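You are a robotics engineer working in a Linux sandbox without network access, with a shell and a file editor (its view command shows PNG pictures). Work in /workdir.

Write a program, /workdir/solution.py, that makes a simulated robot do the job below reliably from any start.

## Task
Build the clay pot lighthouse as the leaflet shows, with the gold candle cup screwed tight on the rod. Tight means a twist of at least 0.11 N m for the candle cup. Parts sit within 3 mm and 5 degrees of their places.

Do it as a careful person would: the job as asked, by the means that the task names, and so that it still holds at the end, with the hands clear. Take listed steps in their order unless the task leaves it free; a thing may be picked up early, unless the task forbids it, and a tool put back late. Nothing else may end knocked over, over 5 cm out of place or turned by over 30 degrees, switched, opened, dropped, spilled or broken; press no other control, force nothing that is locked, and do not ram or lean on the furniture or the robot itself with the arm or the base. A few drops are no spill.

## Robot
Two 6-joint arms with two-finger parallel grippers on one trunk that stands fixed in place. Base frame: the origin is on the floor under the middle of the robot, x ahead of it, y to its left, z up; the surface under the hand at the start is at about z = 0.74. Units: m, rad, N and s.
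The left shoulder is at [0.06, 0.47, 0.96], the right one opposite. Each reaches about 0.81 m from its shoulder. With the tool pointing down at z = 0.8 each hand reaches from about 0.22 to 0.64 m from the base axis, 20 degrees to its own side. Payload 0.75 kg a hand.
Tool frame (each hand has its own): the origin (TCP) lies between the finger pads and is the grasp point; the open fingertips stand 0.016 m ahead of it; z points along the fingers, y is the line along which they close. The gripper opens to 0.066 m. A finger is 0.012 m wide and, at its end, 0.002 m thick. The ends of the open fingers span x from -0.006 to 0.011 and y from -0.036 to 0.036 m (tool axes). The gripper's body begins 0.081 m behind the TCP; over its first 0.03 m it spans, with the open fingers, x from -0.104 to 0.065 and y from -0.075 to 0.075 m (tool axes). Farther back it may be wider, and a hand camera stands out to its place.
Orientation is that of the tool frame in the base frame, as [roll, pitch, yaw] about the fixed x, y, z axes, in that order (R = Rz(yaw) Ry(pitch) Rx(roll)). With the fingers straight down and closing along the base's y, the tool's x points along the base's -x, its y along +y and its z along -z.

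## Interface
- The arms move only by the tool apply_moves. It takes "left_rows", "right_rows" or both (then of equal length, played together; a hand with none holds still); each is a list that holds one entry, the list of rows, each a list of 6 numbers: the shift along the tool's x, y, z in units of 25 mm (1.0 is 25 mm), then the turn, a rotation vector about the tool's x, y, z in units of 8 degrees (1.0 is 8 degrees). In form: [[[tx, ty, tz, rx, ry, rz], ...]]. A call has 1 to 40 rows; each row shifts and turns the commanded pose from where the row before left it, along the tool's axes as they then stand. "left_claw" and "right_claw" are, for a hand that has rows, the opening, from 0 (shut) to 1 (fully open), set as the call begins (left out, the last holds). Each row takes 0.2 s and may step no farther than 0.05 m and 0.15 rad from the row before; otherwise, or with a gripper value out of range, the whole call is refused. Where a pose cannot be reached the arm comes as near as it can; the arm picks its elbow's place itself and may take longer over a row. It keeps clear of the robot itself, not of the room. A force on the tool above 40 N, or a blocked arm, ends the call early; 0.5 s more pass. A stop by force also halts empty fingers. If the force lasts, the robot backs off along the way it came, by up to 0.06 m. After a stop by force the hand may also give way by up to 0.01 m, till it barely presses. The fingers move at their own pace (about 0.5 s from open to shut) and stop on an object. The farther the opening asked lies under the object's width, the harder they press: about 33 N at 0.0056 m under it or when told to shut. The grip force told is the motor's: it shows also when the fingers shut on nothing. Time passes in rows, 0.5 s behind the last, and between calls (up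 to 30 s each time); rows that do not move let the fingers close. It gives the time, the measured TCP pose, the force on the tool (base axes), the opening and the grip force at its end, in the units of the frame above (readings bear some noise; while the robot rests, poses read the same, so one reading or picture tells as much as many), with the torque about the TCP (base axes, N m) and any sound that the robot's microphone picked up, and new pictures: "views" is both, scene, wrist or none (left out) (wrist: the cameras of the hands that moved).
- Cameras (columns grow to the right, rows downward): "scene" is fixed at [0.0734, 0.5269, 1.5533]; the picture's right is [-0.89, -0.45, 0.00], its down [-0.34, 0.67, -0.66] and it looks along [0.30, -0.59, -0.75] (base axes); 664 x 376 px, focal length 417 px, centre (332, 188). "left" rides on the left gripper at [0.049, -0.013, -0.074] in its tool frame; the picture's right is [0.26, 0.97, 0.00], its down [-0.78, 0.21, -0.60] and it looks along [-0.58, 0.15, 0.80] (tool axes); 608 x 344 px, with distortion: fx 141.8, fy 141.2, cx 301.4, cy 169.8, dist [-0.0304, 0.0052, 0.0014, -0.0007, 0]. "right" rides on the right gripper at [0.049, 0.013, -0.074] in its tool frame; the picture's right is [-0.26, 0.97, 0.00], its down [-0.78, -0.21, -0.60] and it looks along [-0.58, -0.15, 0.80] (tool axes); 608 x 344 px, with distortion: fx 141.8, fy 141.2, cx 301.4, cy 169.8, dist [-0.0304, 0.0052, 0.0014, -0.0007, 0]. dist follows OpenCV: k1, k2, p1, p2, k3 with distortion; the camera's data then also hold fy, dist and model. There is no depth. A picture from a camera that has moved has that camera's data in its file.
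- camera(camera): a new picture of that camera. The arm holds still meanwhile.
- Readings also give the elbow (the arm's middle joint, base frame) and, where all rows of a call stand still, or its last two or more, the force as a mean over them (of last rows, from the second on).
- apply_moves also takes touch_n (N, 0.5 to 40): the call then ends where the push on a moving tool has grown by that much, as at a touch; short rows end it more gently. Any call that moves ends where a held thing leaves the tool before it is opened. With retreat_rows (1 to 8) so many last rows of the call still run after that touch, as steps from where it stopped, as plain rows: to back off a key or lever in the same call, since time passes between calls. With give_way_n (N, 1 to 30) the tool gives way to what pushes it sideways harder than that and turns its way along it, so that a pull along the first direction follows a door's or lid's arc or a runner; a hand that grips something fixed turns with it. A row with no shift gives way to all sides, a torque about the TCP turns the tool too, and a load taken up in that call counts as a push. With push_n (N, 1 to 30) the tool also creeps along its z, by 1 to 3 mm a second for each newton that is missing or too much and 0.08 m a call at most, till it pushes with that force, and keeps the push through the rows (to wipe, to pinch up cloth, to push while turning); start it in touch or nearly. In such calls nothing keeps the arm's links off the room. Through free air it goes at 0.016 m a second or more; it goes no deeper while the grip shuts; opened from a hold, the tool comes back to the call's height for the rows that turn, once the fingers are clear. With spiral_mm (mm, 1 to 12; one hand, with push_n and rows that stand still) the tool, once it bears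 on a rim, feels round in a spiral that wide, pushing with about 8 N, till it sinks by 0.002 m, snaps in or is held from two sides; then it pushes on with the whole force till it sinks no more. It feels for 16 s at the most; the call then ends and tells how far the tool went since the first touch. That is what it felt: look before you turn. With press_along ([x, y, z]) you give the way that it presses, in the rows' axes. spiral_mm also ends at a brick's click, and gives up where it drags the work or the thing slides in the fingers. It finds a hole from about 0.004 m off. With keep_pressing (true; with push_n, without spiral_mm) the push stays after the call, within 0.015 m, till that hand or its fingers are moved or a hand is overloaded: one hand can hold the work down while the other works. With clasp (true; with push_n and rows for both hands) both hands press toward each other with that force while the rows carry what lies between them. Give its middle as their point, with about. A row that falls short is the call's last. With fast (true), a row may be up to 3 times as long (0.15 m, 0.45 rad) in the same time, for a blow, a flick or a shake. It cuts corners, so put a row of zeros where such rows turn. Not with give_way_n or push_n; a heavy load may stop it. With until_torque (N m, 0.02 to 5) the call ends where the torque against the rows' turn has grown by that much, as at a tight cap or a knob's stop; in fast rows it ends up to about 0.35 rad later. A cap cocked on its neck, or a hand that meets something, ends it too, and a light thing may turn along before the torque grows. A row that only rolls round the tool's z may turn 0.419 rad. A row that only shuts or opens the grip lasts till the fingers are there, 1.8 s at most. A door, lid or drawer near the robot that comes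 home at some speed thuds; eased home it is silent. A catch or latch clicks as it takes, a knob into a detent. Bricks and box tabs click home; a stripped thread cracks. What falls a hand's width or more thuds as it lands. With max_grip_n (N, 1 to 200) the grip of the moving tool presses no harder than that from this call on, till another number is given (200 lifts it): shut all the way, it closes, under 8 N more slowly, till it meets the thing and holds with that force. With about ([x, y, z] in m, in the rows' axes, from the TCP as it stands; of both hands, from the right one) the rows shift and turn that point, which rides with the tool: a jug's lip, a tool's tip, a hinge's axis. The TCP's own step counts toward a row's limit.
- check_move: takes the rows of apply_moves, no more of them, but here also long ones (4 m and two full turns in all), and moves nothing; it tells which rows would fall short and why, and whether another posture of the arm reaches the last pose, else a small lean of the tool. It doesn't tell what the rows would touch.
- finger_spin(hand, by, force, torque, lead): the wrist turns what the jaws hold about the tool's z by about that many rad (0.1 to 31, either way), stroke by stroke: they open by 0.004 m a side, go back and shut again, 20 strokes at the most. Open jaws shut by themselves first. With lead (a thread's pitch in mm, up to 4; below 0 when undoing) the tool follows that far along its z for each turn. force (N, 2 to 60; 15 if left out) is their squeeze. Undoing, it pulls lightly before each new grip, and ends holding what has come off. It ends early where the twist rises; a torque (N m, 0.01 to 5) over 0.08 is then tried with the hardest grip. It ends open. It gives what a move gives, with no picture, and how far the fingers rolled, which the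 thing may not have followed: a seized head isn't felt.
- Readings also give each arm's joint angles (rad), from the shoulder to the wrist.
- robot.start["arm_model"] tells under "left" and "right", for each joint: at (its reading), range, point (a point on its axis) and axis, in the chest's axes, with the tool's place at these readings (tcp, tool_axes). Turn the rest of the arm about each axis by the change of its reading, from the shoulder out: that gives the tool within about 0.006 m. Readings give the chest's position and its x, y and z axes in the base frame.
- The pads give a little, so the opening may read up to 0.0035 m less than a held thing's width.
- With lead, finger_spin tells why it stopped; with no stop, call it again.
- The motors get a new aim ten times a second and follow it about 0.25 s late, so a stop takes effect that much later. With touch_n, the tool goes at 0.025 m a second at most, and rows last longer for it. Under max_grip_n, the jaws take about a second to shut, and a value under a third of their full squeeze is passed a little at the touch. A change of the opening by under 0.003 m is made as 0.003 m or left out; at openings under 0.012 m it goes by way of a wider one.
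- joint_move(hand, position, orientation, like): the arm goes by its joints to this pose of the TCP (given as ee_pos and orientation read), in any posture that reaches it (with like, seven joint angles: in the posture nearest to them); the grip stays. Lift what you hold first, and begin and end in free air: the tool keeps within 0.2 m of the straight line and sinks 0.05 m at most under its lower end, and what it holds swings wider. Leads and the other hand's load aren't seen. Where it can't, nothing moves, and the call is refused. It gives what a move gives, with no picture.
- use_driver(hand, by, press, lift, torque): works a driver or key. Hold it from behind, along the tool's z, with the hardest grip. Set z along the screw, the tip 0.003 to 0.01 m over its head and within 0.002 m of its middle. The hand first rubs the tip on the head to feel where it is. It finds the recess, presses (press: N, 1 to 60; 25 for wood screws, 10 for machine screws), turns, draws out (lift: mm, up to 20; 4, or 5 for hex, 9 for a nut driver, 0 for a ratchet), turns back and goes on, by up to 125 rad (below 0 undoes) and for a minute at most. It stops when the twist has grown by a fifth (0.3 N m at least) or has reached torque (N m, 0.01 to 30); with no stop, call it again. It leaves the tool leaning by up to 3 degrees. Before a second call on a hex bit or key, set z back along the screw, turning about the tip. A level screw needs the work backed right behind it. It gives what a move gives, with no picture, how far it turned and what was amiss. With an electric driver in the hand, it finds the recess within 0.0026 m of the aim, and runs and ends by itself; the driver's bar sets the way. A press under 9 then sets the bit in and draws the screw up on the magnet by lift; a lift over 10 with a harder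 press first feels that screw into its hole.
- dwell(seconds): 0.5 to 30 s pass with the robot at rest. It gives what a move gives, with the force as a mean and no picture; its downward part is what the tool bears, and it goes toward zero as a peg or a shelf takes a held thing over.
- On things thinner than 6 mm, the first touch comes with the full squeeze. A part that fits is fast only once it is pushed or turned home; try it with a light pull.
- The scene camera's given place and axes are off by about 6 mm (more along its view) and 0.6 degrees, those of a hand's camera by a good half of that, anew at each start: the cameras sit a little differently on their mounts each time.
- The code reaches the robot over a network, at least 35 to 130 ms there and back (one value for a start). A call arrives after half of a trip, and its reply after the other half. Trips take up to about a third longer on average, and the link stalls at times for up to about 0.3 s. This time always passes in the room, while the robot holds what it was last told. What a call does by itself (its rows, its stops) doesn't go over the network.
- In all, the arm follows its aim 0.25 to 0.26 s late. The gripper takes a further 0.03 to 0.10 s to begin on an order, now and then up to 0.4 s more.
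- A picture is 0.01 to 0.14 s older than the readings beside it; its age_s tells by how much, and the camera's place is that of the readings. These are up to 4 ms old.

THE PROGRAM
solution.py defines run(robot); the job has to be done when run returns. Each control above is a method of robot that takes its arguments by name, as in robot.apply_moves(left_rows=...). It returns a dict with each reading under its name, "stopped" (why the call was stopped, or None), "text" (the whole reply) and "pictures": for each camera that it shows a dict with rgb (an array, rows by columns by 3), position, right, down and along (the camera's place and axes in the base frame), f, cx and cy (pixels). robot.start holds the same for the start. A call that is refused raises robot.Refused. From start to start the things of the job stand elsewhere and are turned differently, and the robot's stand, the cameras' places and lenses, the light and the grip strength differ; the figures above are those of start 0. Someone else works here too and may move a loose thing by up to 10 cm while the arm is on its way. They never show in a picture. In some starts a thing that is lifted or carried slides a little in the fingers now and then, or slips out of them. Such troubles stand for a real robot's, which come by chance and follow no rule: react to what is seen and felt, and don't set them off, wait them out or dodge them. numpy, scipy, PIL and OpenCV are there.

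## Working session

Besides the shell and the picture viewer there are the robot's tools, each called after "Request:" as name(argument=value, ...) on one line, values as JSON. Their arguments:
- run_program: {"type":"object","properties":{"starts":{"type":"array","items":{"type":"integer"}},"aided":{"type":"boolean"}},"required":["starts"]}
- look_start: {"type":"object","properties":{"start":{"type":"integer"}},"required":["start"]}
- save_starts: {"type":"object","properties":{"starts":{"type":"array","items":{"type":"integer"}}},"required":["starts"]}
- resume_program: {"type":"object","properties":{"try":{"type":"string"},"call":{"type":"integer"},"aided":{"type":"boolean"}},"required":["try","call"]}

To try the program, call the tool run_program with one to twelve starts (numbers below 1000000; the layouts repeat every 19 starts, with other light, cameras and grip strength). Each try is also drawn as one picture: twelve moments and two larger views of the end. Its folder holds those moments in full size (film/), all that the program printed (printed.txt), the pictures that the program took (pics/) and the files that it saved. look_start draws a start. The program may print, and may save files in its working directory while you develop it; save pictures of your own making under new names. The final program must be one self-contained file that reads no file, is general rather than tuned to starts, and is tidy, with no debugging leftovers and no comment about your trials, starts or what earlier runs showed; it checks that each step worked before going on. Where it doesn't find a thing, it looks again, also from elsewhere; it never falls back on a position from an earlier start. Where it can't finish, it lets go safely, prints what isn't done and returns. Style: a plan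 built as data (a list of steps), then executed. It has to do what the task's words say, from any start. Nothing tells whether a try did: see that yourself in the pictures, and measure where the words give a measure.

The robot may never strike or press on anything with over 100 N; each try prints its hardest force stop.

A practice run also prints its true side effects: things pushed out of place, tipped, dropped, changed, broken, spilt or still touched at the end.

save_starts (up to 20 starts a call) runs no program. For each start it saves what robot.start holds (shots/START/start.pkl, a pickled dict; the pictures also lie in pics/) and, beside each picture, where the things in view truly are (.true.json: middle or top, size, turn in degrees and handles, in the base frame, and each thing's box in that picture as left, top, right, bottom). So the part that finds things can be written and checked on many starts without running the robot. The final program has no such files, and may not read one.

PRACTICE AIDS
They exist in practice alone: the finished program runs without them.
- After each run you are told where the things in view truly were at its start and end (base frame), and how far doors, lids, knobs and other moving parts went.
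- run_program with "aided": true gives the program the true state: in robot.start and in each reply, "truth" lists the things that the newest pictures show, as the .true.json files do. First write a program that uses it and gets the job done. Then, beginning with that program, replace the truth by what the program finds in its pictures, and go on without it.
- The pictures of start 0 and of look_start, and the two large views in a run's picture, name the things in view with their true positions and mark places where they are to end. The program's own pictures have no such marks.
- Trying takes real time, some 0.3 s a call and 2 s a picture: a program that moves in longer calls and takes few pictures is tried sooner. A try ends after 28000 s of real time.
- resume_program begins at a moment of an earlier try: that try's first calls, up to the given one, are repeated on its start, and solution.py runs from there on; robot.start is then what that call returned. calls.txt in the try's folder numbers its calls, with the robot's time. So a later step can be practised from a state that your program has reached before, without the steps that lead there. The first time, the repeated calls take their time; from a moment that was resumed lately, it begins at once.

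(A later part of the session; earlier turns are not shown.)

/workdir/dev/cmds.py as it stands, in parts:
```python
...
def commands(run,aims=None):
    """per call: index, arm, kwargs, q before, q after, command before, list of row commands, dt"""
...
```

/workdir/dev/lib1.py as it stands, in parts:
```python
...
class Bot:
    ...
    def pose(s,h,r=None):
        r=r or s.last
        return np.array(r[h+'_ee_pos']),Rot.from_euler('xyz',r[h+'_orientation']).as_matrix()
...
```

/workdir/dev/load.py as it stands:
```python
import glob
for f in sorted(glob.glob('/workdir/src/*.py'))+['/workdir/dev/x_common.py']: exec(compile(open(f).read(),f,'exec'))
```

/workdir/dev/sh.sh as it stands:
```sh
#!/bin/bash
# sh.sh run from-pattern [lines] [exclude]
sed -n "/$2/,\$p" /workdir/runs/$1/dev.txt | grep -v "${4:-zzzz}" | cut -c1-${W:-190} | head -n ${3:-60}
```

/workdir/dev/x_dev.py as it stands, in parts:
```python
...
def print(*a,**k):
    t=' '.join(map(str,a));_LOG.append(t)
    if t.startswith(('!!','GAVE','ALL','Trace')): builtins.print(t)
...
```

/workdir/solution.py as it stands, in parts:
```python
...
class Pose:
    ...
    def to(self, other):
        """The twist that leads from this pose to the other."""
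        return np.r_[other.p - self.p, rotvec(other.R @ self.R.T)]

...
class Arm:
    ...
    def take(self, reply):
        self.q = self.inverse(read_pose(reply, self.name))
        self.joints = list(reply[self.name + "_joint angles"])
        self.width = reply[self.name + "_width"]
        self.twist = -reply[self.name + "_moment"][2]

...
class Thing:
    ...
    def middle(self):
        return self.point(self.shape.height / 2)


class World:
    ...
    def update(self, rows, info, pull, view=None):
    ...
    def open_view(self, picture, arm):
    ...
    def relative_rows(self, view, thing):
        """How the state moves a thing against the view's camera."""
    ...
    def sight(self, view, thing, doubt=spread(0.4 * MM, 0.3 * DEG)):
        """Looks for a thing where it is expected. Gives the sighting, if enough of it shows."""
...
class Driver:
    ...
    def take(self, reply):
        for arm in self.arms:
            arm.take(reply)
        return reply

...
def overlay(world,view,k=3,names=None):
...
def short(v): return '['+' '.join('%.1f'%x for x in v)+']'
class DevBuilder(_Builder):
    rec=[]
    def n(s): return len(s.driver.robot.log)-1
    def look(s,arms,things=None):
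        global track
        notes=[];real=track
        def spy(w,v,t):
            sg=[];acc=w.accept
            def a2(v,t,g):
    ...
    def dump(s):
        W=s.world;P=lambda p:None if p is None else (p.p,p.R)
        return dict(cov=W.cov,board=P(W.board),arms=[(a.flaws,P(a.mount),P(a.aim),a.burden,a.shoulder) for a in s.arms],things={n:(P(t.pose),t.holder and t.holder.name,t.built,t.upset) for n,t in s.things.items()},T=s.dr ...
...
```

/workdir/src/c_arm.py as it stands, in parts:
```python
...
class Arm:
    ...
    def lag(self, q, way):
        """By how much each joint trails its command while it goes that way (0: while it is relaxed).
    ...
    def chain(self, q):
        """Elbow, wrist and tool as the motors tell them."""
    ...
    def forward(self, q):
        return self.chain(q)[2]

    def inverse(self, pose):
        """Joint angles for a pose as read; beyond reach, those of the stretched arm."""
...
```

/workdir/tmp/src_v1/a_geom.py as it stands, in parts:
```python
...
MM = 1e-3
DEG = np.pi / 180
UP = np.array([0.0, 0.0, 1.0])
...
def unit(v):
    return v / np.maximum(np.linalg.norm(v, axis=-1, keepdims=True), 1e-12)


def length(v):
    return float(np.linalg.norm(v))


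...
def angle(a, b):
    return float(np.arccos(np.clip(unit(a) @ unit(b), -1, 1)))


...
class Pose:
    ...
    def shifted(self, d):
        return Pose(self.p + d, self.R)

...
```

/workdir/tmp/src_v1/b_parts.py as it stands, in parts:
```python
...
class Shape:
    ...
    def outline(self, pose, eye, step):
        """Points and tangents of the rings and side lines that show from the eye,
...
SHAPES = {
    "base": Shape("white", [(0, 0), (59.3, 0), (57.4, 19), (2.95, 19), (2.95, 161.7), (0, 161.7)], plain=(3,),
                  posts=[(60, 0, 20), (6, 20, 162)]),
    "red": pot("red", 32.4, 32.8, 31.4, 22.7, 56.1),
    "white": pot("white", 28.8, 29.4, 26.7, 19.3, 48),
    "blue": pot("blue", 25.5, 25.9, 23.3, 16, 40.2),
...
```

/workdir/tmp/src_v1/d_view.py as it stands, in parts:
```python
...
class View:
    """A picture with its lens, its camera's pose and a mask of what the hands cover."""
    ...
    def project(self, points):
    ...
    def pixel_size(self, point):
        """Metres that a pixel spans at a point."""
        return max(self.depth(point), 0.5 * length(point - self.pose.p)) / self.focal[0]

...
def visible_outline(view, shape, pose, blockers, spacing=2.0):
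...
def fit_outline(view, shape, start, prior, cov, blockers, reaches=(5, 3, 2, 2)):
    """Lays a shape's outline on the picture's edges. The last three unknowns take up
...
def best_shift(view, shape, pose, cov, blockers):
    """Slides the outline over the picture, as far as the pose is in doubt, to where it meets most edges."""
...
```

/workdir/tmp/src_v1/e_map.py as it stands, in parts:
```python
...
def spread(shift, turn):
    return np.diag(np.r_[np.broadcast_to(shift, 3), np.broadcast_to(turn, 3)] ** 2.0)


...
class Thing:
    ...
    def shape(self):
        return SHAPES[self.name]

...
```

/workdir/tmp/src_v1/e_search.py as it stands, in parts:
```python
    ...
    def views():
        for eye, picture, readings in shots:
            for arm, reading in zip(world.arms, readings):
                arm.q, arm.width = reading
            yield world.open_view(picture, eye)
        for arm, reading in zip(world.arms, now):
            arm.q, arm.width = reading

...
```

```bash
cd /workdir; cat > tmp/t2.py <<'EOF'
exec(open('/workdir/dev/cmds.py').read().split("if __name__")[0])
import sys
for d in commands(sys.argv[1]):
    a=d['arm']
    if a.name[0]!=sys.argv[2] or d['q1'][2]>float(sys.argv[3]): continue
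    w=lambda q:length(a.chain(q)[1]-a.shoulder)
    J=d['r'][a.name+'_joint angles']
    print(d['i'],'q',d['q1'][:5],'J',J,'dr %.2f'%((w(d['q1'])-w(d['c1']))*1e3),'lead3 %.0f'%((d['c1']-d['q1'])[2]*1e3))
EOF
OMP_NUM_THREADS=1 python3 tmp/t2.py 021_start2 r 0.9 | awk 'NR%2==0' | cut -c1-200 | head -60
```

```text
179 q [0.829 0.724 0.788 0.011 1.659] J [0.829, 0.724, 0.0, 0.787, 0.01, 1.66, 0.009] dr 1.25 lead3 14
181 q [0.819 0.723 0.818 0.037 1.638] J [0.819, 0.723, 0.0, 0.819, 0.037, 1.639, 0.002] dr 2.01 lead3 21
183 q [0.819 0.721 0.872 0.037 1.596] J [0.819, 0.721, 0.0, 0.873, 0.037, 1.595, 0.0] dr 0.14 lead3 1
185 q [0.819 0.72  0.862 0.037 1.596] J [0.819, 0.721, 0.0, 0.862, 0.037, 1.595, 0.0] dr 0.75 lead3 8
187 q [0.819 0.721 0.864 0.032 1.592] J [0.819, 0.723, 0.0, 0.862, 0.031, 1.593, 0.0] dr -0.44 lead3 -4
189 q [0.819 0.729 0.846 0.032 1.604] J [0.819, 0.728, 0.0, 0.846, 0.031, 1.604, 0.0] dr 0.69 lead3 7
191 q [0.82  0.739 0.815 0.035 1.634] J [0.82, 0.74, 0.0, 0.817, 0.035, 1.634, 0.0] dr 1.59 lead3 17
193 q [0.82  0.751 0.803 0.035 1.648] J [0.82, 0.752, 0.0, 0.803, 0.035, 1.649, 0.0] dr 1.07 lead3 12
195 q [0.822 0.781 0.756 0.033 1.691] J [0.82, 0.78, 0.0, 0.759, 0.033, 1.689, 0.002] dr 2.07 lead3 24
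197 q [0.821 0.802 0.72  0.032 1.723] J [0.822, 0.803, 0.0, 0.721, 0.033, 1.723, 0.002] dr 1.43 lead3 18
199 q [0.822 0.824 0.678 0.032 1.758] J [0.822, 0.822, 0.0, 0.682, 0.031, 1.756, 0.002] dr 1.59 lead3 22
201 q [0.823 0.838 0.654 0.028 1.776] J [0.822, 0.84, 0.0, 0.653, 0.028, 1.778, 0.002] dr 0.46 lead3 7
203 q [0.824 0.86  0.614 0.023 1.801] J [0.824, 0.859, 0.0, 0.618, 0.023, 1.798, 0.002] dr 1.64 lead3 25
205 q [0.824 0.895 0.55  0.018 1.846] J [0.824, 0.892, 0.0, 0.555, 0.017, 1.843, 0.002] dr 2.47 lead3 44
207 q [0.824 0.94  0.464 0.025 1.904] J [0.824, 0.935, 0.0, 0.471, 0.024, 1.899, 0.002] dr 2.61 lead3 58
209 q [0.825 0.984 0.379 0.023 1.961] J [0.824, 0.984, 0.0, 0.382, 0.024, 1.96, 0.003] dr 1.29 lead3 42
211 q [0.825 1.067 0.328 0.018 1.999] J [0.826, 1.065, 0.0, 0.335, 0.019, 1.997, 0.002] dr 1.27 lead3 53
214 q [ 0.897  0.918  0.48  -0.167  1.928] J [0.897, 0.913, 0.0, 0.489, -0.168, 1.923, -0.843] dr 1.66 lead3 36
218 q [ 0.889  0.93   0.487 -0.144  1.921] J [0.888, 0.932, 0.0, 0.483, -0.145, 1.923, -0.846] dr 0.58 lead3 13
220 q [ 0.893  0.931  0.523 -0.149  1.89 ] J [0.894, 0.929, 0.0, 0.529, -0.15, 1.887, -0.838] dr 2.17 lead3 41
222 q [ 0.893  0.928  0.513 -0.152  1.9  ] J [0.894, 0.929, 0.0, 0.511, -0.152, 1.901, -0.836] dr 0.46 lead3 10
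224 q [ 0.893  0.969  0.455 -0.157  1.936] J [0.894, 0.97, 0.0, 0.454, -0.157, 1.937, -0.838] dr 1.48 lead3 35
226 q [ 0.894  1.021  0.347 -0.161  2.003] J [0.894, 1.023, 0.0, 0.344, -0.161, 2.005, -0.84] dr 1.61 lead3 59
228 q [ 0.894  1.101  0.196 -0.171  2.095] J [0.894, 1.08, 0.0, 0.241, -0.168, 2.072, -0.843] dr 0.02 lead3 14
230 q [ 0.894  1.12   0.196 -0.17   2.082] J [0.894, 1.108, 0.0, 0.222, -0.169, 2.068, -0.845] dr 0.15 lead3 45
232 q [ 0.893  1.121  0.196 -0.168  2.081] J [0.894, 1.108, 0.0, 0.223, -0.169, 2.068, -0.845] dr 0.09 lead3 34
238 q [ 0.892  0.937  0.485 -0.151  1.935] J [0.892, 0.935, 0.0, 0.487, -0.152, 1.934, -0.841] dr -0.45 lead3 -11
240 q [ 0.896  0.904  0.605 -0.156  1.845] J [0.897, 0.904, 0.0, 0.607, -0.157, 1.843, -0.826] dr -1.08 lead3 -18
242 q [ 0.897  0.903  0.605 -0.157  1.836] J [0.897, 0.902, 0.0, 0.609, -0.157, 1.834, -0.826] dr 0.29 lead3 5
244 q [ 0.897  0.893  0.613 -0.16   1.824] J [0.897, 0.894, 0.0, 0.613, -0.161, 1.826, -0.826] dr -0.51 lead3 -8
246 q [ 0.898  0.894  0.613 -0.163  1.836] J [0.899, 0.894, 0.0, 0.614, -0.162, 1.834, -0.824] dr 0.01 lead3 0
248 q [ 0.899  0.895  0.613 -0.16   1.821] J [0.899, 0.894, 0.0, 0.618, -0.159, 1.819, -0.824] dr -0.28 lead3 -5
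250 q [ 0.899  0.906  0.617 -0.164  1.818] J [0.899, 0.904, 0.0, 0.623, -0.164, 1.815, -0.824] dr -0.52 lead3 -8
252 q [ 0.9    0.914  0.614 -0.164  1.821] J [0.901, 0.915, 0.0, 0.614, -0.164, 1.82, -0.826] dr -0.33 lead3 -5
254 q [ 0.9    0.91   0.646 -0.164  1.795] J [0.901, 0.911, 0.0, 0.644, -0.164, 1.796, -0.817] dr -0.21 lead3 -3
256 q [ 0.917  0.859  0.599 -0.168  1.912] J [0.918, 0.86, 0.0, 0.597, -0.169, 1.913, -0.82] dr -0.82 lead3 -14
```

```bash
cd /workdir; cat > dev/see.py <<'EOF'
# see.py run call arm [thing] [zoom] -> tmp/see.png : picture with the outlines as the program had them
exec(open('/workdir/dev/load.py').read())
import sys
run,call,name=sys.argv[1],int(sys.argv[2]),{'l':'left','r':'right'}[sys.argv[3]]
L=pickle.load(open(f'/workdir/runs/{run}/log.pkl','rb'));R=pickle.load(open(f'/workdir/runs/{run}/views.pkl','rb'))
pic=L[call][2]['pictures'][name];rec=[r for r in R if r[0]==call and r[1]==name]
k=int(sys.argv[5]) if len(sys.argv)>5 else 2
v=View(pic,Pose(*rec[0][3]) if rec else None)
im=cv2.resize(v.raw[:,:,::-1].astype('u1'),None,fx=k,fy=k,interpolation=cv2.INTER_CUBIC);raw=im.copy()
if rec:
    P={n:Pose(*p) for n,p in rec[0][4].items()};v.mask=np.unpackbits(rec[0][5]).reshape(v.mask.shape)
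    for n,p in P.items():
        if angle(p.p-v.pose.p,v.pose.axis)>75*DEG: continue
        pts,T,S=visible_outline(v,SHAPES[n],p,[(SHAPES[m],q) for m,q in P.items() if m!=n])
        for q,s in zip((v.project(pts)+.5)*k-.5,S): cv2.circle(im,(int(round(q[0])),int(round(q[1]))),1 if k>2 else 0,(255,0,255) if s else (0,255,0),-1)
    if len(sys.argv)>4 and sys.argv[4]!='-':
        c=v.project(P[sys.argv[4]]([0,0,SHAPES[sys.argv[4]].height/2]))*k;h=250
        x,y=int(np.clip(c[0]-h,0,im.shape[1]-2*h)),int(np.clip(c[1]-h,0,im.shape[0]-2*h));im=np.hstack([raw[y:y+2*h,x:x+2*h],im[y:y+2*h,x:x+2*h]])
cv2.imwrite('/workdir/tmp/see.png',im)
EOF
OMP_NUM_THREADS=1 python3 dev/see.py 021_start3 238 l saucer 6; dev/sh.sh 021_start3 "== 5" 3 >/dev/null; grep -n "truth" runs/021_start3/dev.txt | tail -2
```

```text
72:  truth red[0.0 -1.0]z20t0 white[0.0 0.0]z68t0 | err bas2 red2 whi1 blu3 sau5 cup3 can3 tub3 roo2
103:  truth red[0.0 -1.0]z20t0 white[0.0 0.0]z68t0 blue[0.0 0.0]z108t0 | err bas2 red2 whi2 blu3 sau4 cup2 can3 tub2 roo1
```

View /workdir/tmp/see.png

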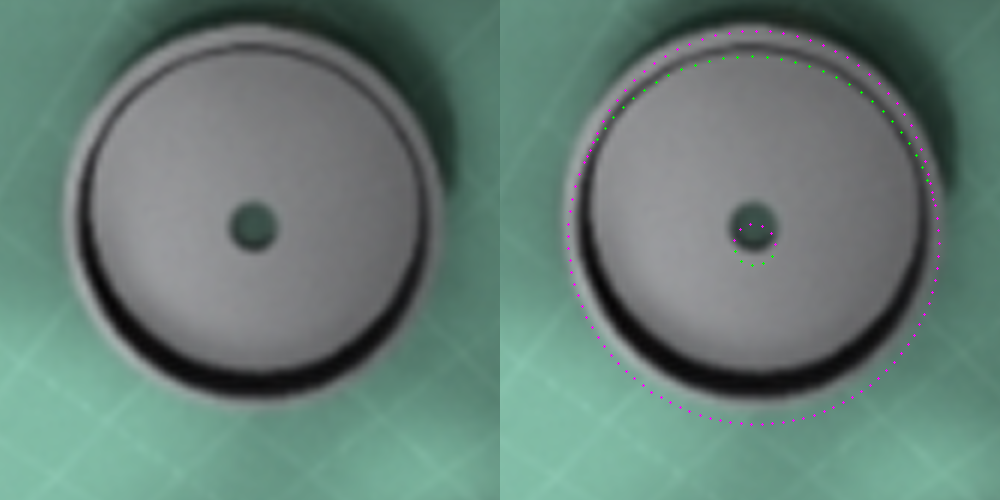

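```bash
cd /workdir; cat > dev/replay.py <<'EOF'
# replay(run, call, hook): runs the run's own solution on its logged replies, stops before the reply to `call` is used; returns namespace, builder
import pickle,os,sys
class Done(BaseException): pass
def replay(run,call):
    L=pickle.load(open(f'/workdir/runs/{run}/log.pkl','rb'));ns={};exec(compile(open(f'/workdir/runs/{run}/solution.py').read(),'sol','exec'),ns)
    class R:
        class Refused(Exception): pass
        start=L[0][2];n=0
        def __getattr__(s,k):
            def f(**kw):
                R.n+=1
                if R.n>=call: raise Done()
                assert L[R.n][0]==k,(R.n,k,L[R.n][0]);return L[R.n][2]
            return f
    made=[];B=ns['DevBuilder'];init=B.__init__
    def init2(s,r): init(s,r);made.append(s)
    B.__init__=init2;os.makedirs('/tmp/rp',exist_ok=True);os.chdir('/tmp/rp');ns['Spy'].save=lambda s:None
    try: ns['run'](R())
    except Done: pass
    os.chdir('/workdir');b=made[0];b.driver.take(L[call][2])
    return ns,b,L
EOF
cat > tmp/t3.py <<'EOF'
exec(open('/workdir/dev/replay.py').read())
import time;t=time.time()
ns,b,L=replay('021_start3',221);globals().update({k:v for k,v in ns.items() if k[0]!='_'});print(time.time()-t)
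pickle.dump(b.dump(),open('/workdir/tmp/st221.pkl','wb'))
W=b.world;a=b.arms[0];v=W.open_view(L[221][2]['pictures']['left'],a);t=W.things['saucer']
rows=W.relative_rows(v,t);cov=rows@W.cov@rows.T
import builtins;print=builtins.print
print('prior sd',np.sqrt(np.diag(cov))*1e3)
s=W.sight(v,t);print('fit-prior',t.pose.to(s.pose)*1e3,s.support,s.detail)
print('sd of sighting',np.sqrt(np.diag(np.linalg.inv(s.info+np.eye(6)*1e-3)))*1e3)
print('prior',t.middle(),'truth',b.driver.robot.T['saucer']['centre'],'cam',v.pose.p)
t.pose=s.pose;im=overlay(W,v,6);c=(v.project(t.middle())*6).astype(int);cv2.imwrite('/workdir/tmp/see.png',im[c[1]-250:c[1]+250,c[0]-250:c[0]+250])
EOF
OMP_NUM_THREADS=1 python3 tmp/t3.py
```

```text
prior sd [  1.632   1.672   1.337   4.424   4.341 137.73 ]
fit-prior [ 2.444 -2.64  -7.237  3.633  2.175  0.05 ] 0.89 0.7025255407835688
sd of sighting [    0.244     0.308     0.793    79.149   126.815 30233.701]
prior [ 0.314 -0.025  0.755] truth [0.313, -0.025, 0.755] cam [0.274 0.029 0.895]
```

View /workdir/tmp/see.png

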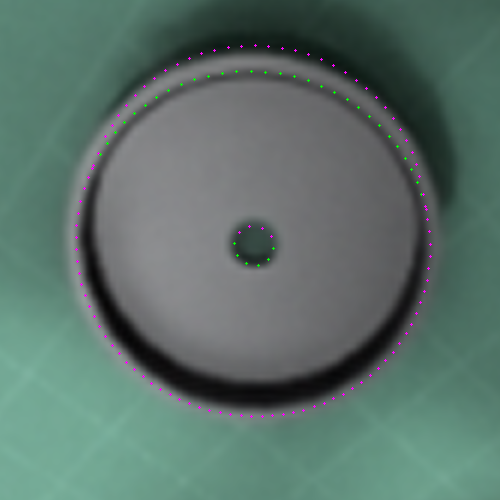

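```bash
cd /workdir; cat > dev/t_fit.py <<'EOF'
# fit bias per part over logged views. usage: t_fit.py parts [patch-code]
exec(open('/workdir/dev/load.py').read())
import sys,os
def build(runs):
    out=[]
    for run in runs:
        L=pickle.load(open(f'/workdir/runs/{run}/log.pkl','rb'));R=pickle.load(open(f'/workdir/runs/{run}/views.pkl','rb'));last={}
        for call,name,_,cam,P,mask in R:
            pic=L[call][2]['pictures'][name]
            v=View(pic,Pose(*cam));v.mask=np.unpackbits(mask).reshape(v.mask.shape);PP={n:Pose(*p) for n,p in P.items()}
            want=[]
            for n,p in PP.items():
                mid=p([0,0,SHAPES[n].height/2]);way=mid-v.pose.p
                if angle(way,v.pose.axis)>58*DEG or length(way)>.33: continue
                loc=v.pose.inverse()(mid)
                if any(length(loc-o)<.012 for o in last.get((name,n),[])): continue
                whole=SHAPES[n].outline(p,v.pose.p,4*v.pixel_size(mid))[2]
                shown=visible_outline(v,SHAPES[n],p,[(SHAPES[m],q) for m,q in PP.items() if m!=n],4)[2]
                if np.count_nonzero(shown)<.4*np.count_nonzero(whole): continue
                last.setdefault((name,n),[]).append(loc);want.append(n)
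            if want: out.append((run,call,name,{k:(np.asarray(x,'u1') if k=='rgb' else x) for k,x in pic.items()},cam,P,mask,want))
    return out
if sys.argv[1]=='build':
    S=build(sys.argv[2:]);pickle.dump(S,open('/workdir/tmp/fitset.pkl','wb'));print(len(S));sys.exit()
S=pickle.load(open('/workdir/tmp/fitset.pkl','rb'))
parts=sys.argv[1].split(',')
for patch in sys.argv[2:] or ['']:
  exec(patch);print('--',patch[:100]);res={n:[] for n in parts};rng=np.random.default_rng(0)
  for run,call,name,pic,cam,P,mask,want in S:
    if not set(want)&set(parts): continue
    v=View(pic,Pose(*cam));v.mask=np.unpackbits(mask).reshape(v.mask.shape);PP={n:Pose(*p) for n,p in P.items()}
    for n in want:
        if n not in parts: continue
        p=PP[n];sh=SHAPES[n];bl=[(SHAPES[m],q) for m,q in PP.items() if m!=n and length(q.p-p.p)<.25];way=p([0,0,sh.height/2])-v.pose.p
        cov=spread(2.5*MM,1*DEG);pr=p.shifted(rng.normal(0,1.5*MM,3))
        s=fit_outline(v,sh,best_shift(v,sh,pr,cov,bl),p,2*cov,bl)
        if s is None: continue
        d=s.pose.p-p.p;u=unit(way);res[n].append((length(way)*1e3,d@u*1e3,length(d-(d@u)*u)*1e3,s.support,s.detail,angle(u,-UP)/DEG,run,call,name))
  for n,r in res.items():
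    A=np.array([x[:6] for x in r])
    for lo,hi in((0,130),(130,180),(180,240),(240,330)):
        B=A[(A[:,0]>=lo)&(A[:,0]<hi)]
        if len(B): print('%-7s %3d-%3d n%3d depth %5.1f ±%.1f max %4.1f | lateral %.2f q90 %.2f max %.1f | support %.2f q10 %.2f detail %.2f'%(n,lo,hi,len(B),np.median(B[:,1]),B[:,1].std(),abs(B[:,1]).max(),np.median(B[:,2]),np.quantile(B[:,2],.9),B[:,2].max(),np.median(B[:,3]),np.quantile(B[:,3],.1),np.median(B[:,4])))
  pickle.dump(res,open('/workdir/tmp/fitres.pkl','wb'))
EOF
export OMP_NUM_THREADS=1; time python3 dev/t_fit.py build 016_start0 016_start2 016_start7 021_start2 021_start3 021_start4 021_start7; time python3 dev/t_fit.py base,red,white,blue,saucer,cup,candle,tube,roof
```

```text
394
-- 
base      0-130 n  3 depth   0.4 ±1.8 max  3.7 | lateral 0.24 q90 1.06 max 1.3 | support 0.80 q10 0.76 detail 0.56
base    130-180 n 49 depth   0.5 ±1.9 max  9.3 | lateral 0.40 q90 1.00 max 9.2 | support 0.85 q10 0.73 detail 0.55
base    180-240 n 89 depth   0.4 ±1.8 max  6.1 | lateral 0.38 q90 0.96 max 5.4 | support 0.90 q10 0.77 detail 0.58
base    240-330 n 13 depth  -0.8 ±1.1 max  2.0 | lateral 0.80 q90 1.44 max 2.5 | support 0.92 q10 0.82 detail 0.62
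red       0-130 n 13 depth  -0.0 ±0.6 max  1.6 | lateral 0.02 q90 0.85 max 1.7 | support 0.99 q10 0.98 detail 0.76
red     130-180 n 18 depth   0.0 ±0.8 max  2.3 | lateral 0.17 q90 0.85 max 2.4 | support 0.96 q10 0.89 detail 0.72
red     180-240 n105 depth  -0.9 ±1.5 max  5.8 | lateral 0.26 q90 0.71 max 5.0 | support 0.98 q10 0.88 detail 0.73
red     240-330 n 26 depth  -1.6 ±1.1 max  3.3 | lateral 0.26 q90 2.06 max 7.8 | support 0.98 q10 0.93 detail 0.76
white     0-130 n  9 depth   0.0 ±0.1 max  0.3 | lateral 0.13 q90 0.34 max 0.3 | support 0.91 q10 0.87 detail 0.70
white   130-180 n 33 depth  -0.4 ±1.6 max  5.7 | lateral 0.29 q90 0.72 max 3.4 | support 0.95 q10 0.83 detail 0.70
white   180-240 n 73 depth  -0.3 ±1.7 max  6.8 | lateral 0.29 q90 0.67 max 2.1 | support 0.95 q10 0.86 detail 0.71
white   240-330 n 13 depth   0.4 ±5.8 max 12.7 | lateral 3.19 q90 4.00 max 4.6 | support 0.95 q10 0.67 detail 0.62
blue      0-130 n 12 depth   0.1 ±0.1 max  0.2 | lateral 0.12 q90 0.27 max 0.3 | support 0.93 q10 0.89 detail 0.70
blue    130-180 n 26 depth  -0.1 ±0.8 max  2.3 | lateral 0.17 q90 0.67 max 1.7 | support 0.98 q10 0.89 detail 0.71
blue    180-240 n 57 depth   0.8 ±1.3 max  4.0 | lateral 0.17 q90 0.69 max 6.7 | support 0.98 q10 0.93 detail 0.70
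blue    240-330 n 13 depth   0.7 ±1.6 max  3.3 | lateral 0.25 q90 0.93 max 1.6 | support 0.95 q10 0.91 detail 0.73
saucer    0-130 n 16 depth  -0.1 ±1.3 max  5.1 | lateral 0.05 q90 1.14 max 7.8 | support 0.93 q10 0.69 detail 0.68
saucer  130-180 n 19 depth  -0.2 ±1.9 max  5.5 | lateral 0.10 q90 0.98 max 3.5 | support 0.94 q10 0.80 detail 0.68
saucer  180-240 n 31 depth   0.0 ±1.3 max  3.0 | lateral 0.20 q90 0.72 max 6.3 | support 0.97 q10 0.88 detail 0.71
saucer  240-330 n 29 depth   4.5 ±4.1 max  8.3 | lateral 0.54 q90 1.20 max 4.6 | support 0.89 q10 0.83 detail 0.66
cup       0-130 n 12 depth   0.4 ±1.5 max  2.7 | lateral 0.37 q90 0.55 max 0.6 | support 0.91 q10 0.80 detail 0.62
cup     130-180 n 14 depth   0.3 ±1.6 max  4.4 | lateral 0.47 q90 0.91 max 3.7 | support 0.94 q10 0.85 detail 0.64
cup     180-240 n  8 depth   0.0 ±0.9 max  2.1 | lateral 0.27 q90 0.68 max 0.8 | support 0.97 q10 0.92 detail 0.73
cup     240-330 n 32 depth   0.0 ±2.7 max  8.8 | lateral 0.41 q90 1.62 max 4.8 | support 0.91 q10 0.80 detail 0.74
candle  130-180 n  5 depth   0.5 ±0.8 max  1.4 | lateral 0.22 q90 1.22 max 1.9 | support 1.00 q10 0.96 detail 0.82
candle  180-240 n  6 depth   0.0 ±0.9 max  1.3 | lateral 0.19 q90 1.42 max 1.6 | support 0.96 q10 0.92 detail 0.73
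candle  240-330 n 43 depth   0.2 ±1.3 max  3.9 | lateral 0.38 q90 0.92 max 3.1 | support 0.94 q10 0.83 detail 0.76
tube    130-180 n  4 depth   0.3 ±0.6 max  1.2 | lateral 0.52 q90 0.64 max 0.7 | support 0.98 q10 0.95 detail 0.76
tube    180-240 n 19 depth  -0.2 ±1.4 max  3.9 | lateral 0.36 q90 0.71 max 2.2 | support 0.97 q10 0.93 detail 0.76
tube    240-330 n 43 depth  -0.4 ±1.9 max  3.4 | lateral 0.68 q90 1.49 max 13.2 | support 1.00 q10 0.91 detail 0.71
roof    130-180 n  7 depth   0.0 ±0.8 max  1.5 | lateral 0.16 q90 0.25 max 0.4 | support 0.97 q10 0.88 detail 0.74
roof    180-240 n 12 depth   0.7 ±1.7 max  3.9 | lateral 0.19 q90 1.04 max 3.0 | support 0.88 q10 0.72 detail 0.73
roof    240-330 n 51 depth  -0.8 ±1.3 max  3.9 | lateral 0.59 q90 1.85 max 4.7 | support 0.92 q10 0.76 detail 0.68
real	0m5.180s
user	0m4.452s
sys	0m0.691s

real	0m10.436s
user	0m10.176s
sys	0m0.260s
```

```bash
cd /workdir; export OMP_NUM_THREADS=1; S='SHAPES["saucer"]=Shape("dark",[(3.5,0),(29.9,0),(29.9,11.7),(%s,11.7),(%s,3),(3.5,3),(3.5,0)],plain=%s)'; python3 dev/t_fit.py saucer "" "$(printf "$S" 27.5 27.5 '(0,4)')" "$(printf "$S" 27.5 27.5 '(0,)')" "$(printf "$S" 27.2 27.2 '(0,)')" "$(printf "$S" 27.8 27.8 '(0,)')"; python3 - <<'EOF'
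import pickle
r=pickle.load(open('/workdir/tmp/fitres.pkl','rb'))['saucer']
for x in r:
    if abs(x[1])>3.5 or x[2]>1.5: print(['%.1f'%v for v in x[:6]],x[6:])
EOF
```

```text
-- 
saucer    0-130 n 16 depth  -0.1 ±0.7 max  2.3 | lateral 0.05 q90 0.87 max 2.0 | support 0.93 q10 0.69 detail 0.68
saucer  130-180 n 19 depth  -0.1 ±1.8 max  5.4 | lateral 0.18 q90 0.58 max 3.5 | support 0.94 q10 0.78 detail 0.68
saucer  180-240 n 31 depth   0.0 ±1.4 max  3.7 | lateral 0.22 q90 0.89 max 6.3 | support 0.97 q10 0.88 detail 0.71
saucer  240-330 n 29 depth   4.4 ±4.1 max  8.3 | lateral 0.53 q90 1.21 max 7.6 | support 0.89 q10 0.85 detail 0.67
-- SHAPES["saucer"]=Shape("dark",[(3.5,0),(29.9,0),(29.9,11.7),(27.5,11.7),(27.5,3),(3.5,3),(3.5,0)],pl
saucer    0-130 n 16 depth  -1.5 ±0.8 max  2.6 | lateral 0.23 q90 1.46 max 6.6 | support 0.93 q10 0.69 detail 0.55
saucer  130-180 n 19 depth  -2.5 ±2.2 max  4.3 | lateral 0.30 q90 0.70 max 3.2 | support 0.92 q10 0.79 detail 0.52
saucer  180-240 n 31 depth  -0.2 ±2.2 max  5.0 | lateral 0.34 q90 1.04 max 6.3 | support 0.96 q10 0.89 detail 0.62
saucer  240-330 n 29 depth  -2.8 ±2.3 max  5.0 | lateral 0.45 q90 1.15 max 3.7 | support 0.86 q10 0.75 detail 0.51
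-- SHAPES["saucer"]=Shape("dark",[(3.5,0),(29.9,0),(29.9,11.7),(27.5,11.7),(27.5,3),(3.5,3),(3.5,0)],pl
saucer    0-130 n 16 depth  -1.0 ±1.2 max  2.7 | lateral 0.15 q90 1.38 max 4.5 | support 0.93 q10 0.67 detail 0.46
saucer  130-180 n 19 depth  -1.7 ±2.1 max  4.6 | lateral 0.20 q90 0.76 max 3.3 | support 0.90 q10 0.81 detail 0.47
saucer  180-240 n 31 depth  -0.2 ±1.9 max  4.7 | lateral 0.24 q90 1.04 max 6.3 | support 0.97 q10 0.89 detail 0.62
saucer  240-330 n 29 depth  -2.2 ±2.3 max  4.3 | lateral 0.35 q90 1.16 max 3.7 | support 0.86 q10 0.75 detail 0.50
-- SHAPES["saucer"]=Shape("dark",[(3.5,0),(29.9,0),(29.9,11.7),(27.2,11.7),(27.2,3),(3.5,3),(3.5,0)],pl
saucer    0-130 n 16 depth  -1.0 ±1.3 max  3.2 | lateral 0.15 q90 1.45 max 4.6 | support 0.93 q10 0.69 detail 0.43
saucer  130-180 n 19 depth  -1.4 ±1.9 max  3.1 | lateral 0.17 q90 0.61 max 3.2 | support 0.90 q10 0.80 detail 0.46
saucer  180-240 n 31 depth  -0.2 ±2.0 max  4.7 | lateral 0.24 q90 1.04 max 6.3 | support 0.97 q10 0.90 detail 0.62
saucer  240-330 n 29 depth  -2.0 ±2.9 max  4.7 | lateral 0.32 q90 1.15 max 3.8 | support 0.87 q10 0.82 detail 0.49
-- SHAPES["saucer"]=Shape("dark",[(3.5,0),(29.9,0),(29.9,11.7),(27.8,11.7),(27.8,3),(3.5,3),(3.5,0)],pl
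saucer    0-130 n 16 depth  -1.0 ±1.2 max  2.7 | lateral 0.17 q90 1.27 max 4.7 | support 0.93 q10 0.64 detail 0.48
saucer  130-180 n 19 depth  -2.1 ±2.1 max  5.5 | lateral 0.20 q90 0.68 max 3.3 | support 0.89 q10 0.78 detail 0.48
saucer  180-240 n 31 depth  -0.2 ±1.8 max  4.7 | lateral 0.24 q90 1.01 max 6.3 | support 0.97 q10 0.90 detail 0.62
saucer  240-330 n 29 depth  -1.8 ±2.0 max  4.4 | lateral 0.35 q90 1.13 max 3.9 | support 0.85 q10 0.75 detail 0.51
['186.3', '-4.7', '1.0', '0.8', '0.6', '85.1'] ('016_start0', 303, 'left')
['235.8', '-3.3', '1.7', '1.0', '0.5', '40.4'] ('016_start2', 24, 'right')
['253.3', '-4.4', '0.2', '1.0', '0.5', '41.4'] ('016_start2', 104, 'right')
['287.9', '-3.6', '0.2', '1.0', '0.6', '52.7'] ('016_start2', 143, 'right')
['190.0', '-3.6', '1.0', '1.0', '0.6', '87.2'] ('016_start7', 214, 'left')
['252.2', '-4.2', '0.2', '1.0', '0.5', '41.6'] ('021_start2', 84, 'right')
['287.4', '-3.8', '0.2', '1.0', '0.5', '52.4'] ('021_start2', 130, 'right')
['229.4', '1.4', '6.3', '0.6', '0.3', '85.1'] ('021_start2', 257, 'left')
['140.2', '-5.5', '0.2', '0.7', '0.3', '15.7'] ('021_start2', 257, 'right')
['254.2', '-4.1', '0.2', '1.0', '0.6', '52.0'] ('021_start3', 71, 'right')
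['158.4', '4.0', '3.3', '0.9', '0.6', '27.2'] ('021_start3', 221, 'left')
['114.6', '-2.0', '2.0', '0.9', '0.5', '37.2'] ('021_start7', 321, 'left')
['110.1', '2.7', '4.7', '0.5', '0.4', '29.3'] ('021_start7', 550, 'left')
['264.2', '-1.9', '3.9', '0.5', '0.5', '86.6'] ('021_start7', 550, 'right')
```

```bash
cd /workdir; grep -n "roll" runs/021_start7/dev.txt | awk -F: '{print $2}' | grep -n "" | sed -n '60,135p' | cut -c1-200 | sed 's/  */ /g'
```

```text
60: roll -0.50 @467 lead [-0.0 15.9 4.0 -0.7 -4.1 -11.7] M -0.04 w 0.0426 tip [-0.5 0.6 170.3] tilt 3.0 est 152.8 | cup -140.0 0.902 0 base 133.0 [0.397, 0.067] 0
61: roll -0.30 @468 lead [-0.7 16.8 2.5 0.6 -2.5 -9.6] M -0.03 w 0.0426 tip [-0.6 0.5 170.3] tilt 2.9 est 152.8 | cup -152.0 0.902 0 base 133.0 [0.397, 0.067] 0
62: roll -0.10 @469 lead [-1.1 16.0 3.8 0.7 -4.5 -11.2] M -0.05 w 0.0426 tip [-0.8 0.5 170.3] tilt 2.9 est 152.8 | cup -163.0 0.902 0 base 133.0 [0.397, 0.067] 0
63: roll 0.10 @470 lead [-0.9 15.5 4.8 -0.1 -5.1 -12.0] M -0.03 w 0.0426 tip [-0.8 0.4 170.3] tilt 3.0 est 152.8 | cup -175.0 0.902 0 base 133.0 [0.397, 0.067] 0
64: roll 0.30 @471 lead [-0.9 16.2 3.5 -0.8 -3.7 -7.8] M -0.04 w 0.0426 tip [-0.9 0.3 170.3] tilt 3.0 est 152.8 | cup 173.0 0.902 0 base 133.0 [0.397, 0.067] 0
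65: roll 0.50 @472 lead [-1.9 17.4 1.0 0.7 -2.8 -7.5] M 0.01 w 0.0426 tip [-1.3 0.4 170.2] tilt 2.9 est 152.8 | cup 162.0 0.901 0 base 133.0 [0.397, 0.067] 0
66: roll 0.70 @473 lead [-1.1 16.9 1.5 -1.4 -3.3 -12.3] M -0.05 w 0.0426 tip [-1.3 0.4 170.1] tilt 3.0 est 152.8 | cup 150.0 0.901 0 base 133.0 [0.397, 0.067] 0
67: roll 0.90 @474 lead [-1.7 16.9 1.8 -0.2 -4.0 -7.7] M -0.05 w 0.0426 tip [-1.4 0.4 170.2] tilt 3.0 est 152.8 | cup 138.0 0.901 0 base 133.0 [0.397, 0.067] 0
68: roll 1.10 @475 lead [-1.5 16.1 3.2 -1.2 -5.8 -6.1] M -0.06 w 0.0423 tip [-1.5 0.4 170.2] tilt 3.1 est 152.8 | cup 127.0 0.901 0 base 133.0 [0.397, 0.067] 0
69: roll 1.30 @476 lead [-1.8 16.1 3.3 -0.4 -5.9 -10.3] M -0.09 w 0.0423 tip [-1.5 0.4 170.2] tilt 3.1 est 152.8 | cup 116.0 0.901 0 base 133.0 [0.397, 0.067] 0
70: roll 1.50 @477 lead [-1.4 17.9 -0.0 -1.4 -3.1 -9.6] M -0.02 w 0.0423 tip [-1.6 0.5 170.2] tilt 3.1 est 152.8 | cup 104.0 0.901 0 base 133.0 [0.397, 0.067] 0
71: roll 1.70 @478 lead [-0.9 17.0 1.7 -2.1 -5.0 -6.1] M 0.01 w 0.0423 tip [-1.5 0.6 170.2] tilt 3.1 est 152.8 | cup 92.0 0.901 0 base 133.0 [0.397, 0.067] 0
72: roll 1.90 @479 lead [-0.2 17.6 0.5 -2.9 -4.2 -4.5] M -0.04 w 0.0423 tip [-1.4 0.8 170.2] tilt 3.2 est 152.8 | cup 80.0 0.901 0 base 133.0 [0.397, 0.067] 0
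73: roll 2.10 @480 lead [-0.7 17.1 1.5 -1.2 -5.6 -5.4] M -0.01 w 0.0423 tip [-1.4 0.9 170.2] tilt 3.1 est 152.8 | cup 68.0 0.901 0 base 133.0 [0.397, 0.067] 0
74: roll 2.30 @481 lead [-0.5 16.7 2.1 -1.3 -5.9 -6.6] M -0.02 w 0.0423 tip [-1.3 0.9 170.2] tilt 3.1 est 152.8 | cup 57.0 0.901 0 base 133.0 [0.397, 0.067] 0
75: roll 2.50 @482 lead [-0.4 16.5 2.5 -1.7 -6.3 -9.8] M -0.00 w 0.0423 tip [-1.3 0.9 170.2] tilt 3.1 est 152.8 | cup 45.0 0.901 0 base 133.0 [0.397, 0.067] 0
76: roll 2.70 @483 lead [-0.6 15.7 3.8 -0.7 -7.4 -7.4] M -0.03 w 0.0423 tip [-1.2 0.9 170.2] tilt 3.1 est 152.8 | cup 34.0 0.901 0 base 133.0 [0.397, 0.067] 0
77: roll -2.70 @487 lead [0.9 3.3 5.4 0.4 -6.1 4.2] M -0.01 w 0.0661 tip [-1.0 1.4 173.3] tilt 3.0 est 152.8 | cup 34.0 0.901 0 base 133.0 [0.397, 0.067] 0
78: roll -2.50 @500 lead [0.6 17.2 -1.5 -0.8 -0.4 -2.6] M -0.00 w 0.0429 tip [-0.4 1.4 168.8] tilt 3.6 est 152.1 | cup 22.0 0.901 0 base 133.0 [0.397, 0.066] 0
79: roll -2.30 @501 lead [0.8 16.6 -0.8 -0.9 -0.8 -2.0] M -0.02 w 0.0429 tip [-0.3 1.4 168.7] tilt 3.7 est 152.1 | cup 11.0 0.901 0 base 133.0 [0.397, 0.066] 0
80: roll -2.10 @502 lead [0.6 17.4 -2.1 -0.3 0.6 -4.7] M -0.03 w 0.0429 tip [-0.3 1.4 168.7] tilt 3.6 est 152.1 | cup -1.0 0.901 0 base 133.0 [0.397, 0.066] 0
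81: roll -1.90 @503 lead [0.9 16.5 -0.6 -0.9 -0.7 -3.9] M -0.04 w 0.0429 tip [-0.2 1.4 168.7] tilt 3.7 est 152.1 | cup -12.0 0.901 0 base 133.0 [0.397, 0.066] 0
82: roll -1.70 @504 lead [0.7 17.0 -1.5 -0.3 0.3 -6.9] M -0.05 w 0.0429 tip [-0.2 1.4 168.7] tilt 3.6 est 152.1 | cup -23.0 0.901 0 base 133.0 [0.397, 0.066] 0
83: roll -1.50 @505 lead [1.4 16.9 -1.8 -2.8 -1.5 -1.9] M -0.05 w 0.0429 tip [-0.6 1.6 168.6] tilt 3.8 est 152.1 | cup -33.0 0.901 0 base 131.0 [0.396, 0.067] 0
84: roll -1.30 @506 lead [2.1 16.2 -0.4 -0.4 -1.9 -2.4] M -0.03 w 0.0429 tip [0.2 2.0 168.6] tilt 3.7 est 152.1 | cup -24.0 0.901 1 base 128.0 [0.394, 0.065] 1
85: roll -1.10 @507 lead [0.3 16.6 -1.8 -2.1 0.2 -5.4] M -0.04 w 0.0426 tip [-0.7 1.0 168.4] tilt 3.7 est 152.1 | cup -26.0 0.901 0 base 122.0 [0.391, 0.065] 0
86: roll -0.90 @508 lead [-1.1 14.1 3.1 -3.1 -2.3 -10.4] M -0.05 w 0.0426 tip [-1.1 0.0 168.5] tilt 3.8 est 152.1 | cup -37.0 0.901 0 base 120.0 [0.389, 0.065] 0
87: roll -0.70 @509 lead [-2.0 14.0 2.8 -4.1 -2.1 -11.5] M -0.05 w 0.0423 tip [-1.6 -0.4 168.4] tilt 3.8 est 152.1 | cup -46.0 0.901 0 base 118.0 [0.389, 0.067] 0
88: roll -0.50 @510 lead [-1.5 14.6 1.9 -3.2 -2.0 -8.6] M -0.08 w 0.0423 tip [-1.4 0.0 168.4] tilt 3.8 est 152.1 | cup -56.0 0.901 0 base 115.0 [0.389, 0.068] 0
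89: roll -0.30 @511 lead [-1.1 14.3 2.4 -3.5 -2.6 -11.6] M -0.12 w 0.0423 tip [-1.3 0.1 168.4] tilt 3.8 est 152.1 | cup -67.0 0.901 0 base 112.0 [0.39, 0.07] 0
90: roll -0.10 @512 lead [-0.7 15.2 1.4 -0.8 -3.0 -14.5] M -0.15 w 0.0423 tip [-0.9 0.9 168.6] tilt 3.7 est 152.1 | cup -77.0 0.901 0 base 108.0 [0.391, 0.071] 0
91: roll 0.10 @513 lead [-0.6 15.9 -0.1 -0.6 -1.2 -16.5] M -0.19 w 0.0423 tip [-0.8 0.9 168.5] tilt 3.7 est 152.1 | cup -88.0 0.901 0 base 104.0 [0.392, 0.072] 0
92: roll 0.30 @514 lead [0.0 14.9 1.3 -0.5 -1.7 -15.8] M -0.19 w 0.0423 tip [-0.4 1.0 168.4] tilt 3.7 est 152.1 | cup -99.0 0.901 0 base 97.0 [0.394, 0.073] 0
93: roll 0.50 @515 lead [0.6 15.9 -0.8 -1.2 0.5 -13.8] M -0.14 w 0.0423 tip [-0.3 1.1 168.3] tilt 3.7 est 152.1 | cup -110.0 0.901 0 base 91.0 [0.395, 0.074] 0
94: roll 0.70 @516 lead [0.0 16.4 -1.7 -0.6 1.5 -10.8] M -0.18 w 0.0423 tip [-0.4 1.0 168.3] tilt 3.6 est 152.1 | cup -121.0 0.901 0 base 87.0 [0.397, 0.074] 0
95: roll 0.90 @517 lead [1.1 15.6 -0.7 -1.9 1.0 -10.2] M -0.16 w 0.0423 tip [-0.1 1.0 168.2] tilt 3.7 est 152.1 | cup -131.0 0.901 0 base 78.0 [0.398, 0.074] 0
96: roll 1.10 @518 lead [0.8 16.1 -1.4 -1.3 1.1 -17.0] M -0.25 w 0.0423 tip [-0.2 1.2 168.2] tilt 3.7 est 152.1 | cup -142.0 0.901 0 base 70.0 [0.4, 0.074] 0
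97: roll 1.30 @519 lead [2.0 14.2 1.9 -2.1 -1.8 -14.5] M -0.16 w 0.0426 tip [0.2 1.4 168.2] tilt 3.7 est 152.1 | cup -153.0 0.901 0 base 61.0 [0.401, 0.073] 0
98: roll 1.50 @520 lead [2.3 16.0 -2.0 -1.5 2.1 -18.9] M -0.24 w 0.0426 tip [0.4 1.5 168.0] tilt 3.6 est 152.1 | cup -163.0 0.901 0 base 51.0 [0.403, 0.073] 0
99: roll 1.70 @521 lead [2.0 15.3 -0.5 -0.5 -1.3 -16.2] M -0.17 w 0.0426 tip [0.2 1.9 168.1] tilt 3.7 est 152.1 | cup -175.0 0.901 0 base 41.0 [0.404, 0.072] 0
100: roll 1.90 @522 lead [1.9 16.0 -1.7 1.5 -0.4 -16.5] M -0.19 w 0.0426 tip [0.4 2.2 168.1] tilt 3.6 est 152.1 | cup 174.0 0.901 0 base 30.0 [0.405, 0.071] 0
101: roll 2.10 @523 lead [2.3 15.3 -0.4 1.0 -0.8 -16.4] M -0.17 w 0.0426 tip [0.6 2.1 168.1] tilt 3.6 est 152.1 | cup 163.0 0.901 0 base 19.0 [0.405, 0.069] 0
102: roll 2.30 @524 lead [2.9 15.7 -1.0 1.4 -1.0 -16.2] M -0.22 w 0.0426 tip [0.8 2.5 168.1] tilt 3.6 est 152.1 | cup 152.0 0.901 0 base 14.0 [0.406, 0.068] 0
103: roll 2.50 @525 lead [2.5 15.1 1.3 2.3 -5.6 -13.2] M -0.16 w 0.0426 tip [0.5 2.9 168.5] tilt 3.7 est 152.1 | cup 145.0 0.901 0 base 8.0 [0.407, 0.067] 0
104: roll 2.70 @526 lead [3.5 15.0 2.2 4.1 -8.8 -9.8] M -0.07 w 0.0418 tip [0.9 3.8 168.8] tilt 3.8 est 152.1 | cup 139.0 0.901 0 base 3.0 [0.409, 0.065] 0
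105: roll -2.70 @531 lead [10.7 14.4 6.9 6.1 -7.4 19.2] M 0.12 w 0.0655 tip [5.9 7.2 177.6] tilt 3.0 est 152.1 | cup -168.0 0.902 20 base 56.0 [0.364, 0.066] 20
```

```bash
cd /workdir; cat > tmp/t4.py <<'EOF'
exec(open('/workdir/dev/cmds.py').read().split("if __name__")[0])
L=pickle.load(open('/workdir/runs/021_start7/log.pkl','rb'))
r=L[520][2]
print([t for t in r['truth'] if 'cup' in t['name']]);print(r['text'][:900]);print([k for k in r])
# stiffness regression
X=[];Y=[]
for run in('021_start7','021_start3','016_start2'):
  for d in commands(run):
    a=d['arm'];r=d['r']
    if r.get('stopped') or d['q1'][2]<.9: continue
    q=d['q1'];P=a.forward(q);J=np.array([P.to(a.forward(q+e))/1e-5 for e in np.eye(6)*1e-5])
    tau=J@np.r_[r[a.name+'_contact_force'],r[a.name+'_moment']]
    X.append(d['c1']-q-a.lag(q,np.zeros(6)));Y.append(tau)
X,Y=np.array(X),np.array(Y)
for j in range(6):
    k=np.polyfit(X[:,j],Y[:,j],1);k2=1/np.polyfit(Y[:,j],X[:,j],1)[0];print(j+1,k,k2,'resid',np.std(Y[:,j]-np.polyval(k,X[:,j])),'corr',np.corrcoef(X[:,j],Y[:,j])[0,1])
EOF
OMP_NUM_THREADS=1 python3 tmp/t4.py
```

```text
[{'name': 'candle cup', 'centre': [0.403, 0.073, 0.912], 'size': [0.043, 0.043, 0.023], 'yaw': -163.0, 'tilt': 0, 'foot_top_z': [0.901, 0.924]}]
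clock: 788.6
left_ee_pos: [0.3992, 0.0684, 0.9336]
left_orientation: [-3.084, 0.042, 0.812]
left_contact_force: [4.1, -4.8, 3.4]
left_moment: [0.21, 0.07, 0.24]
left_width: 0.0426
left_grasp_force: 9.3
left_joint angles: [0.852, 0.691, 0.0, 0.948, 0.045, 1.557, -1.482]
left_elbow: [0.2159, 0.2921, 1.1529]
right_ee_pos: [0.344, -0.0993, 0.8918]
right_orientation: [-3.098, 0.689, -1.832]
right_contact_force: [0.1, -0.2, -0.3]
right_moment: [0.01, 0.0, 0.0]
right_width: 0.0661
right_grasp_force: 0.0
right_joint angles: [0.801, 0.211, 0.0, 2.068, 0.909, 0.351, -1.279]
right_elbow: [0.1439, -0.3829, 1.241]
left joints allow a turn about the tool's z of: [1.396, -4.538]
chest position: [0.0, 0.0001, 0.96]
chest axes: [[1.0, 0.0, 0.0], [0.0, 1.0, 0.0], [0.0, 0.0, 1.0]]
['stopped', 'text', 'clock', 'left_ee_pos', 'left_orientation', 'left_contact_force', 'left_moment', 'left_width', 'left_grasp_force', 'left_joint angles', 'left_elbow', 'right_ee_pos', 'right_orientation', 'right_contact_force', 'right_moment', 'right_width', 'right_grasp_force', 'right_joint angles', 'right_elbow', "left joints allow a turn about the tool's z of", 'chest position', 'chest axes', 'truth', 'pictures']
1 [-29.692   0.014] -794.9008262819533 resid 0.3433899253265443 corr -0.1932704670731476
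2 [-38.04    0.388] -158.9044835904175 resid 1.1035125263601582 corr -0.48927515592693316
3 [-136.601    0.375] -634.9556649200002 resid 1.4340094645723123 corr -0.46382550713103077
4 [-1.471  0.003] -102.4591066570155 resid 0.12883659120377522 corr -0.11982490346441557
5 [-33.423   0.139] -884.5404692414326 resid 1.0363130737606436 corr -0.1943867457709141
6 [-0.8    0.007] -24.923940606059134 resid 0.03719057583552017 corr -0.17916068083751485
```

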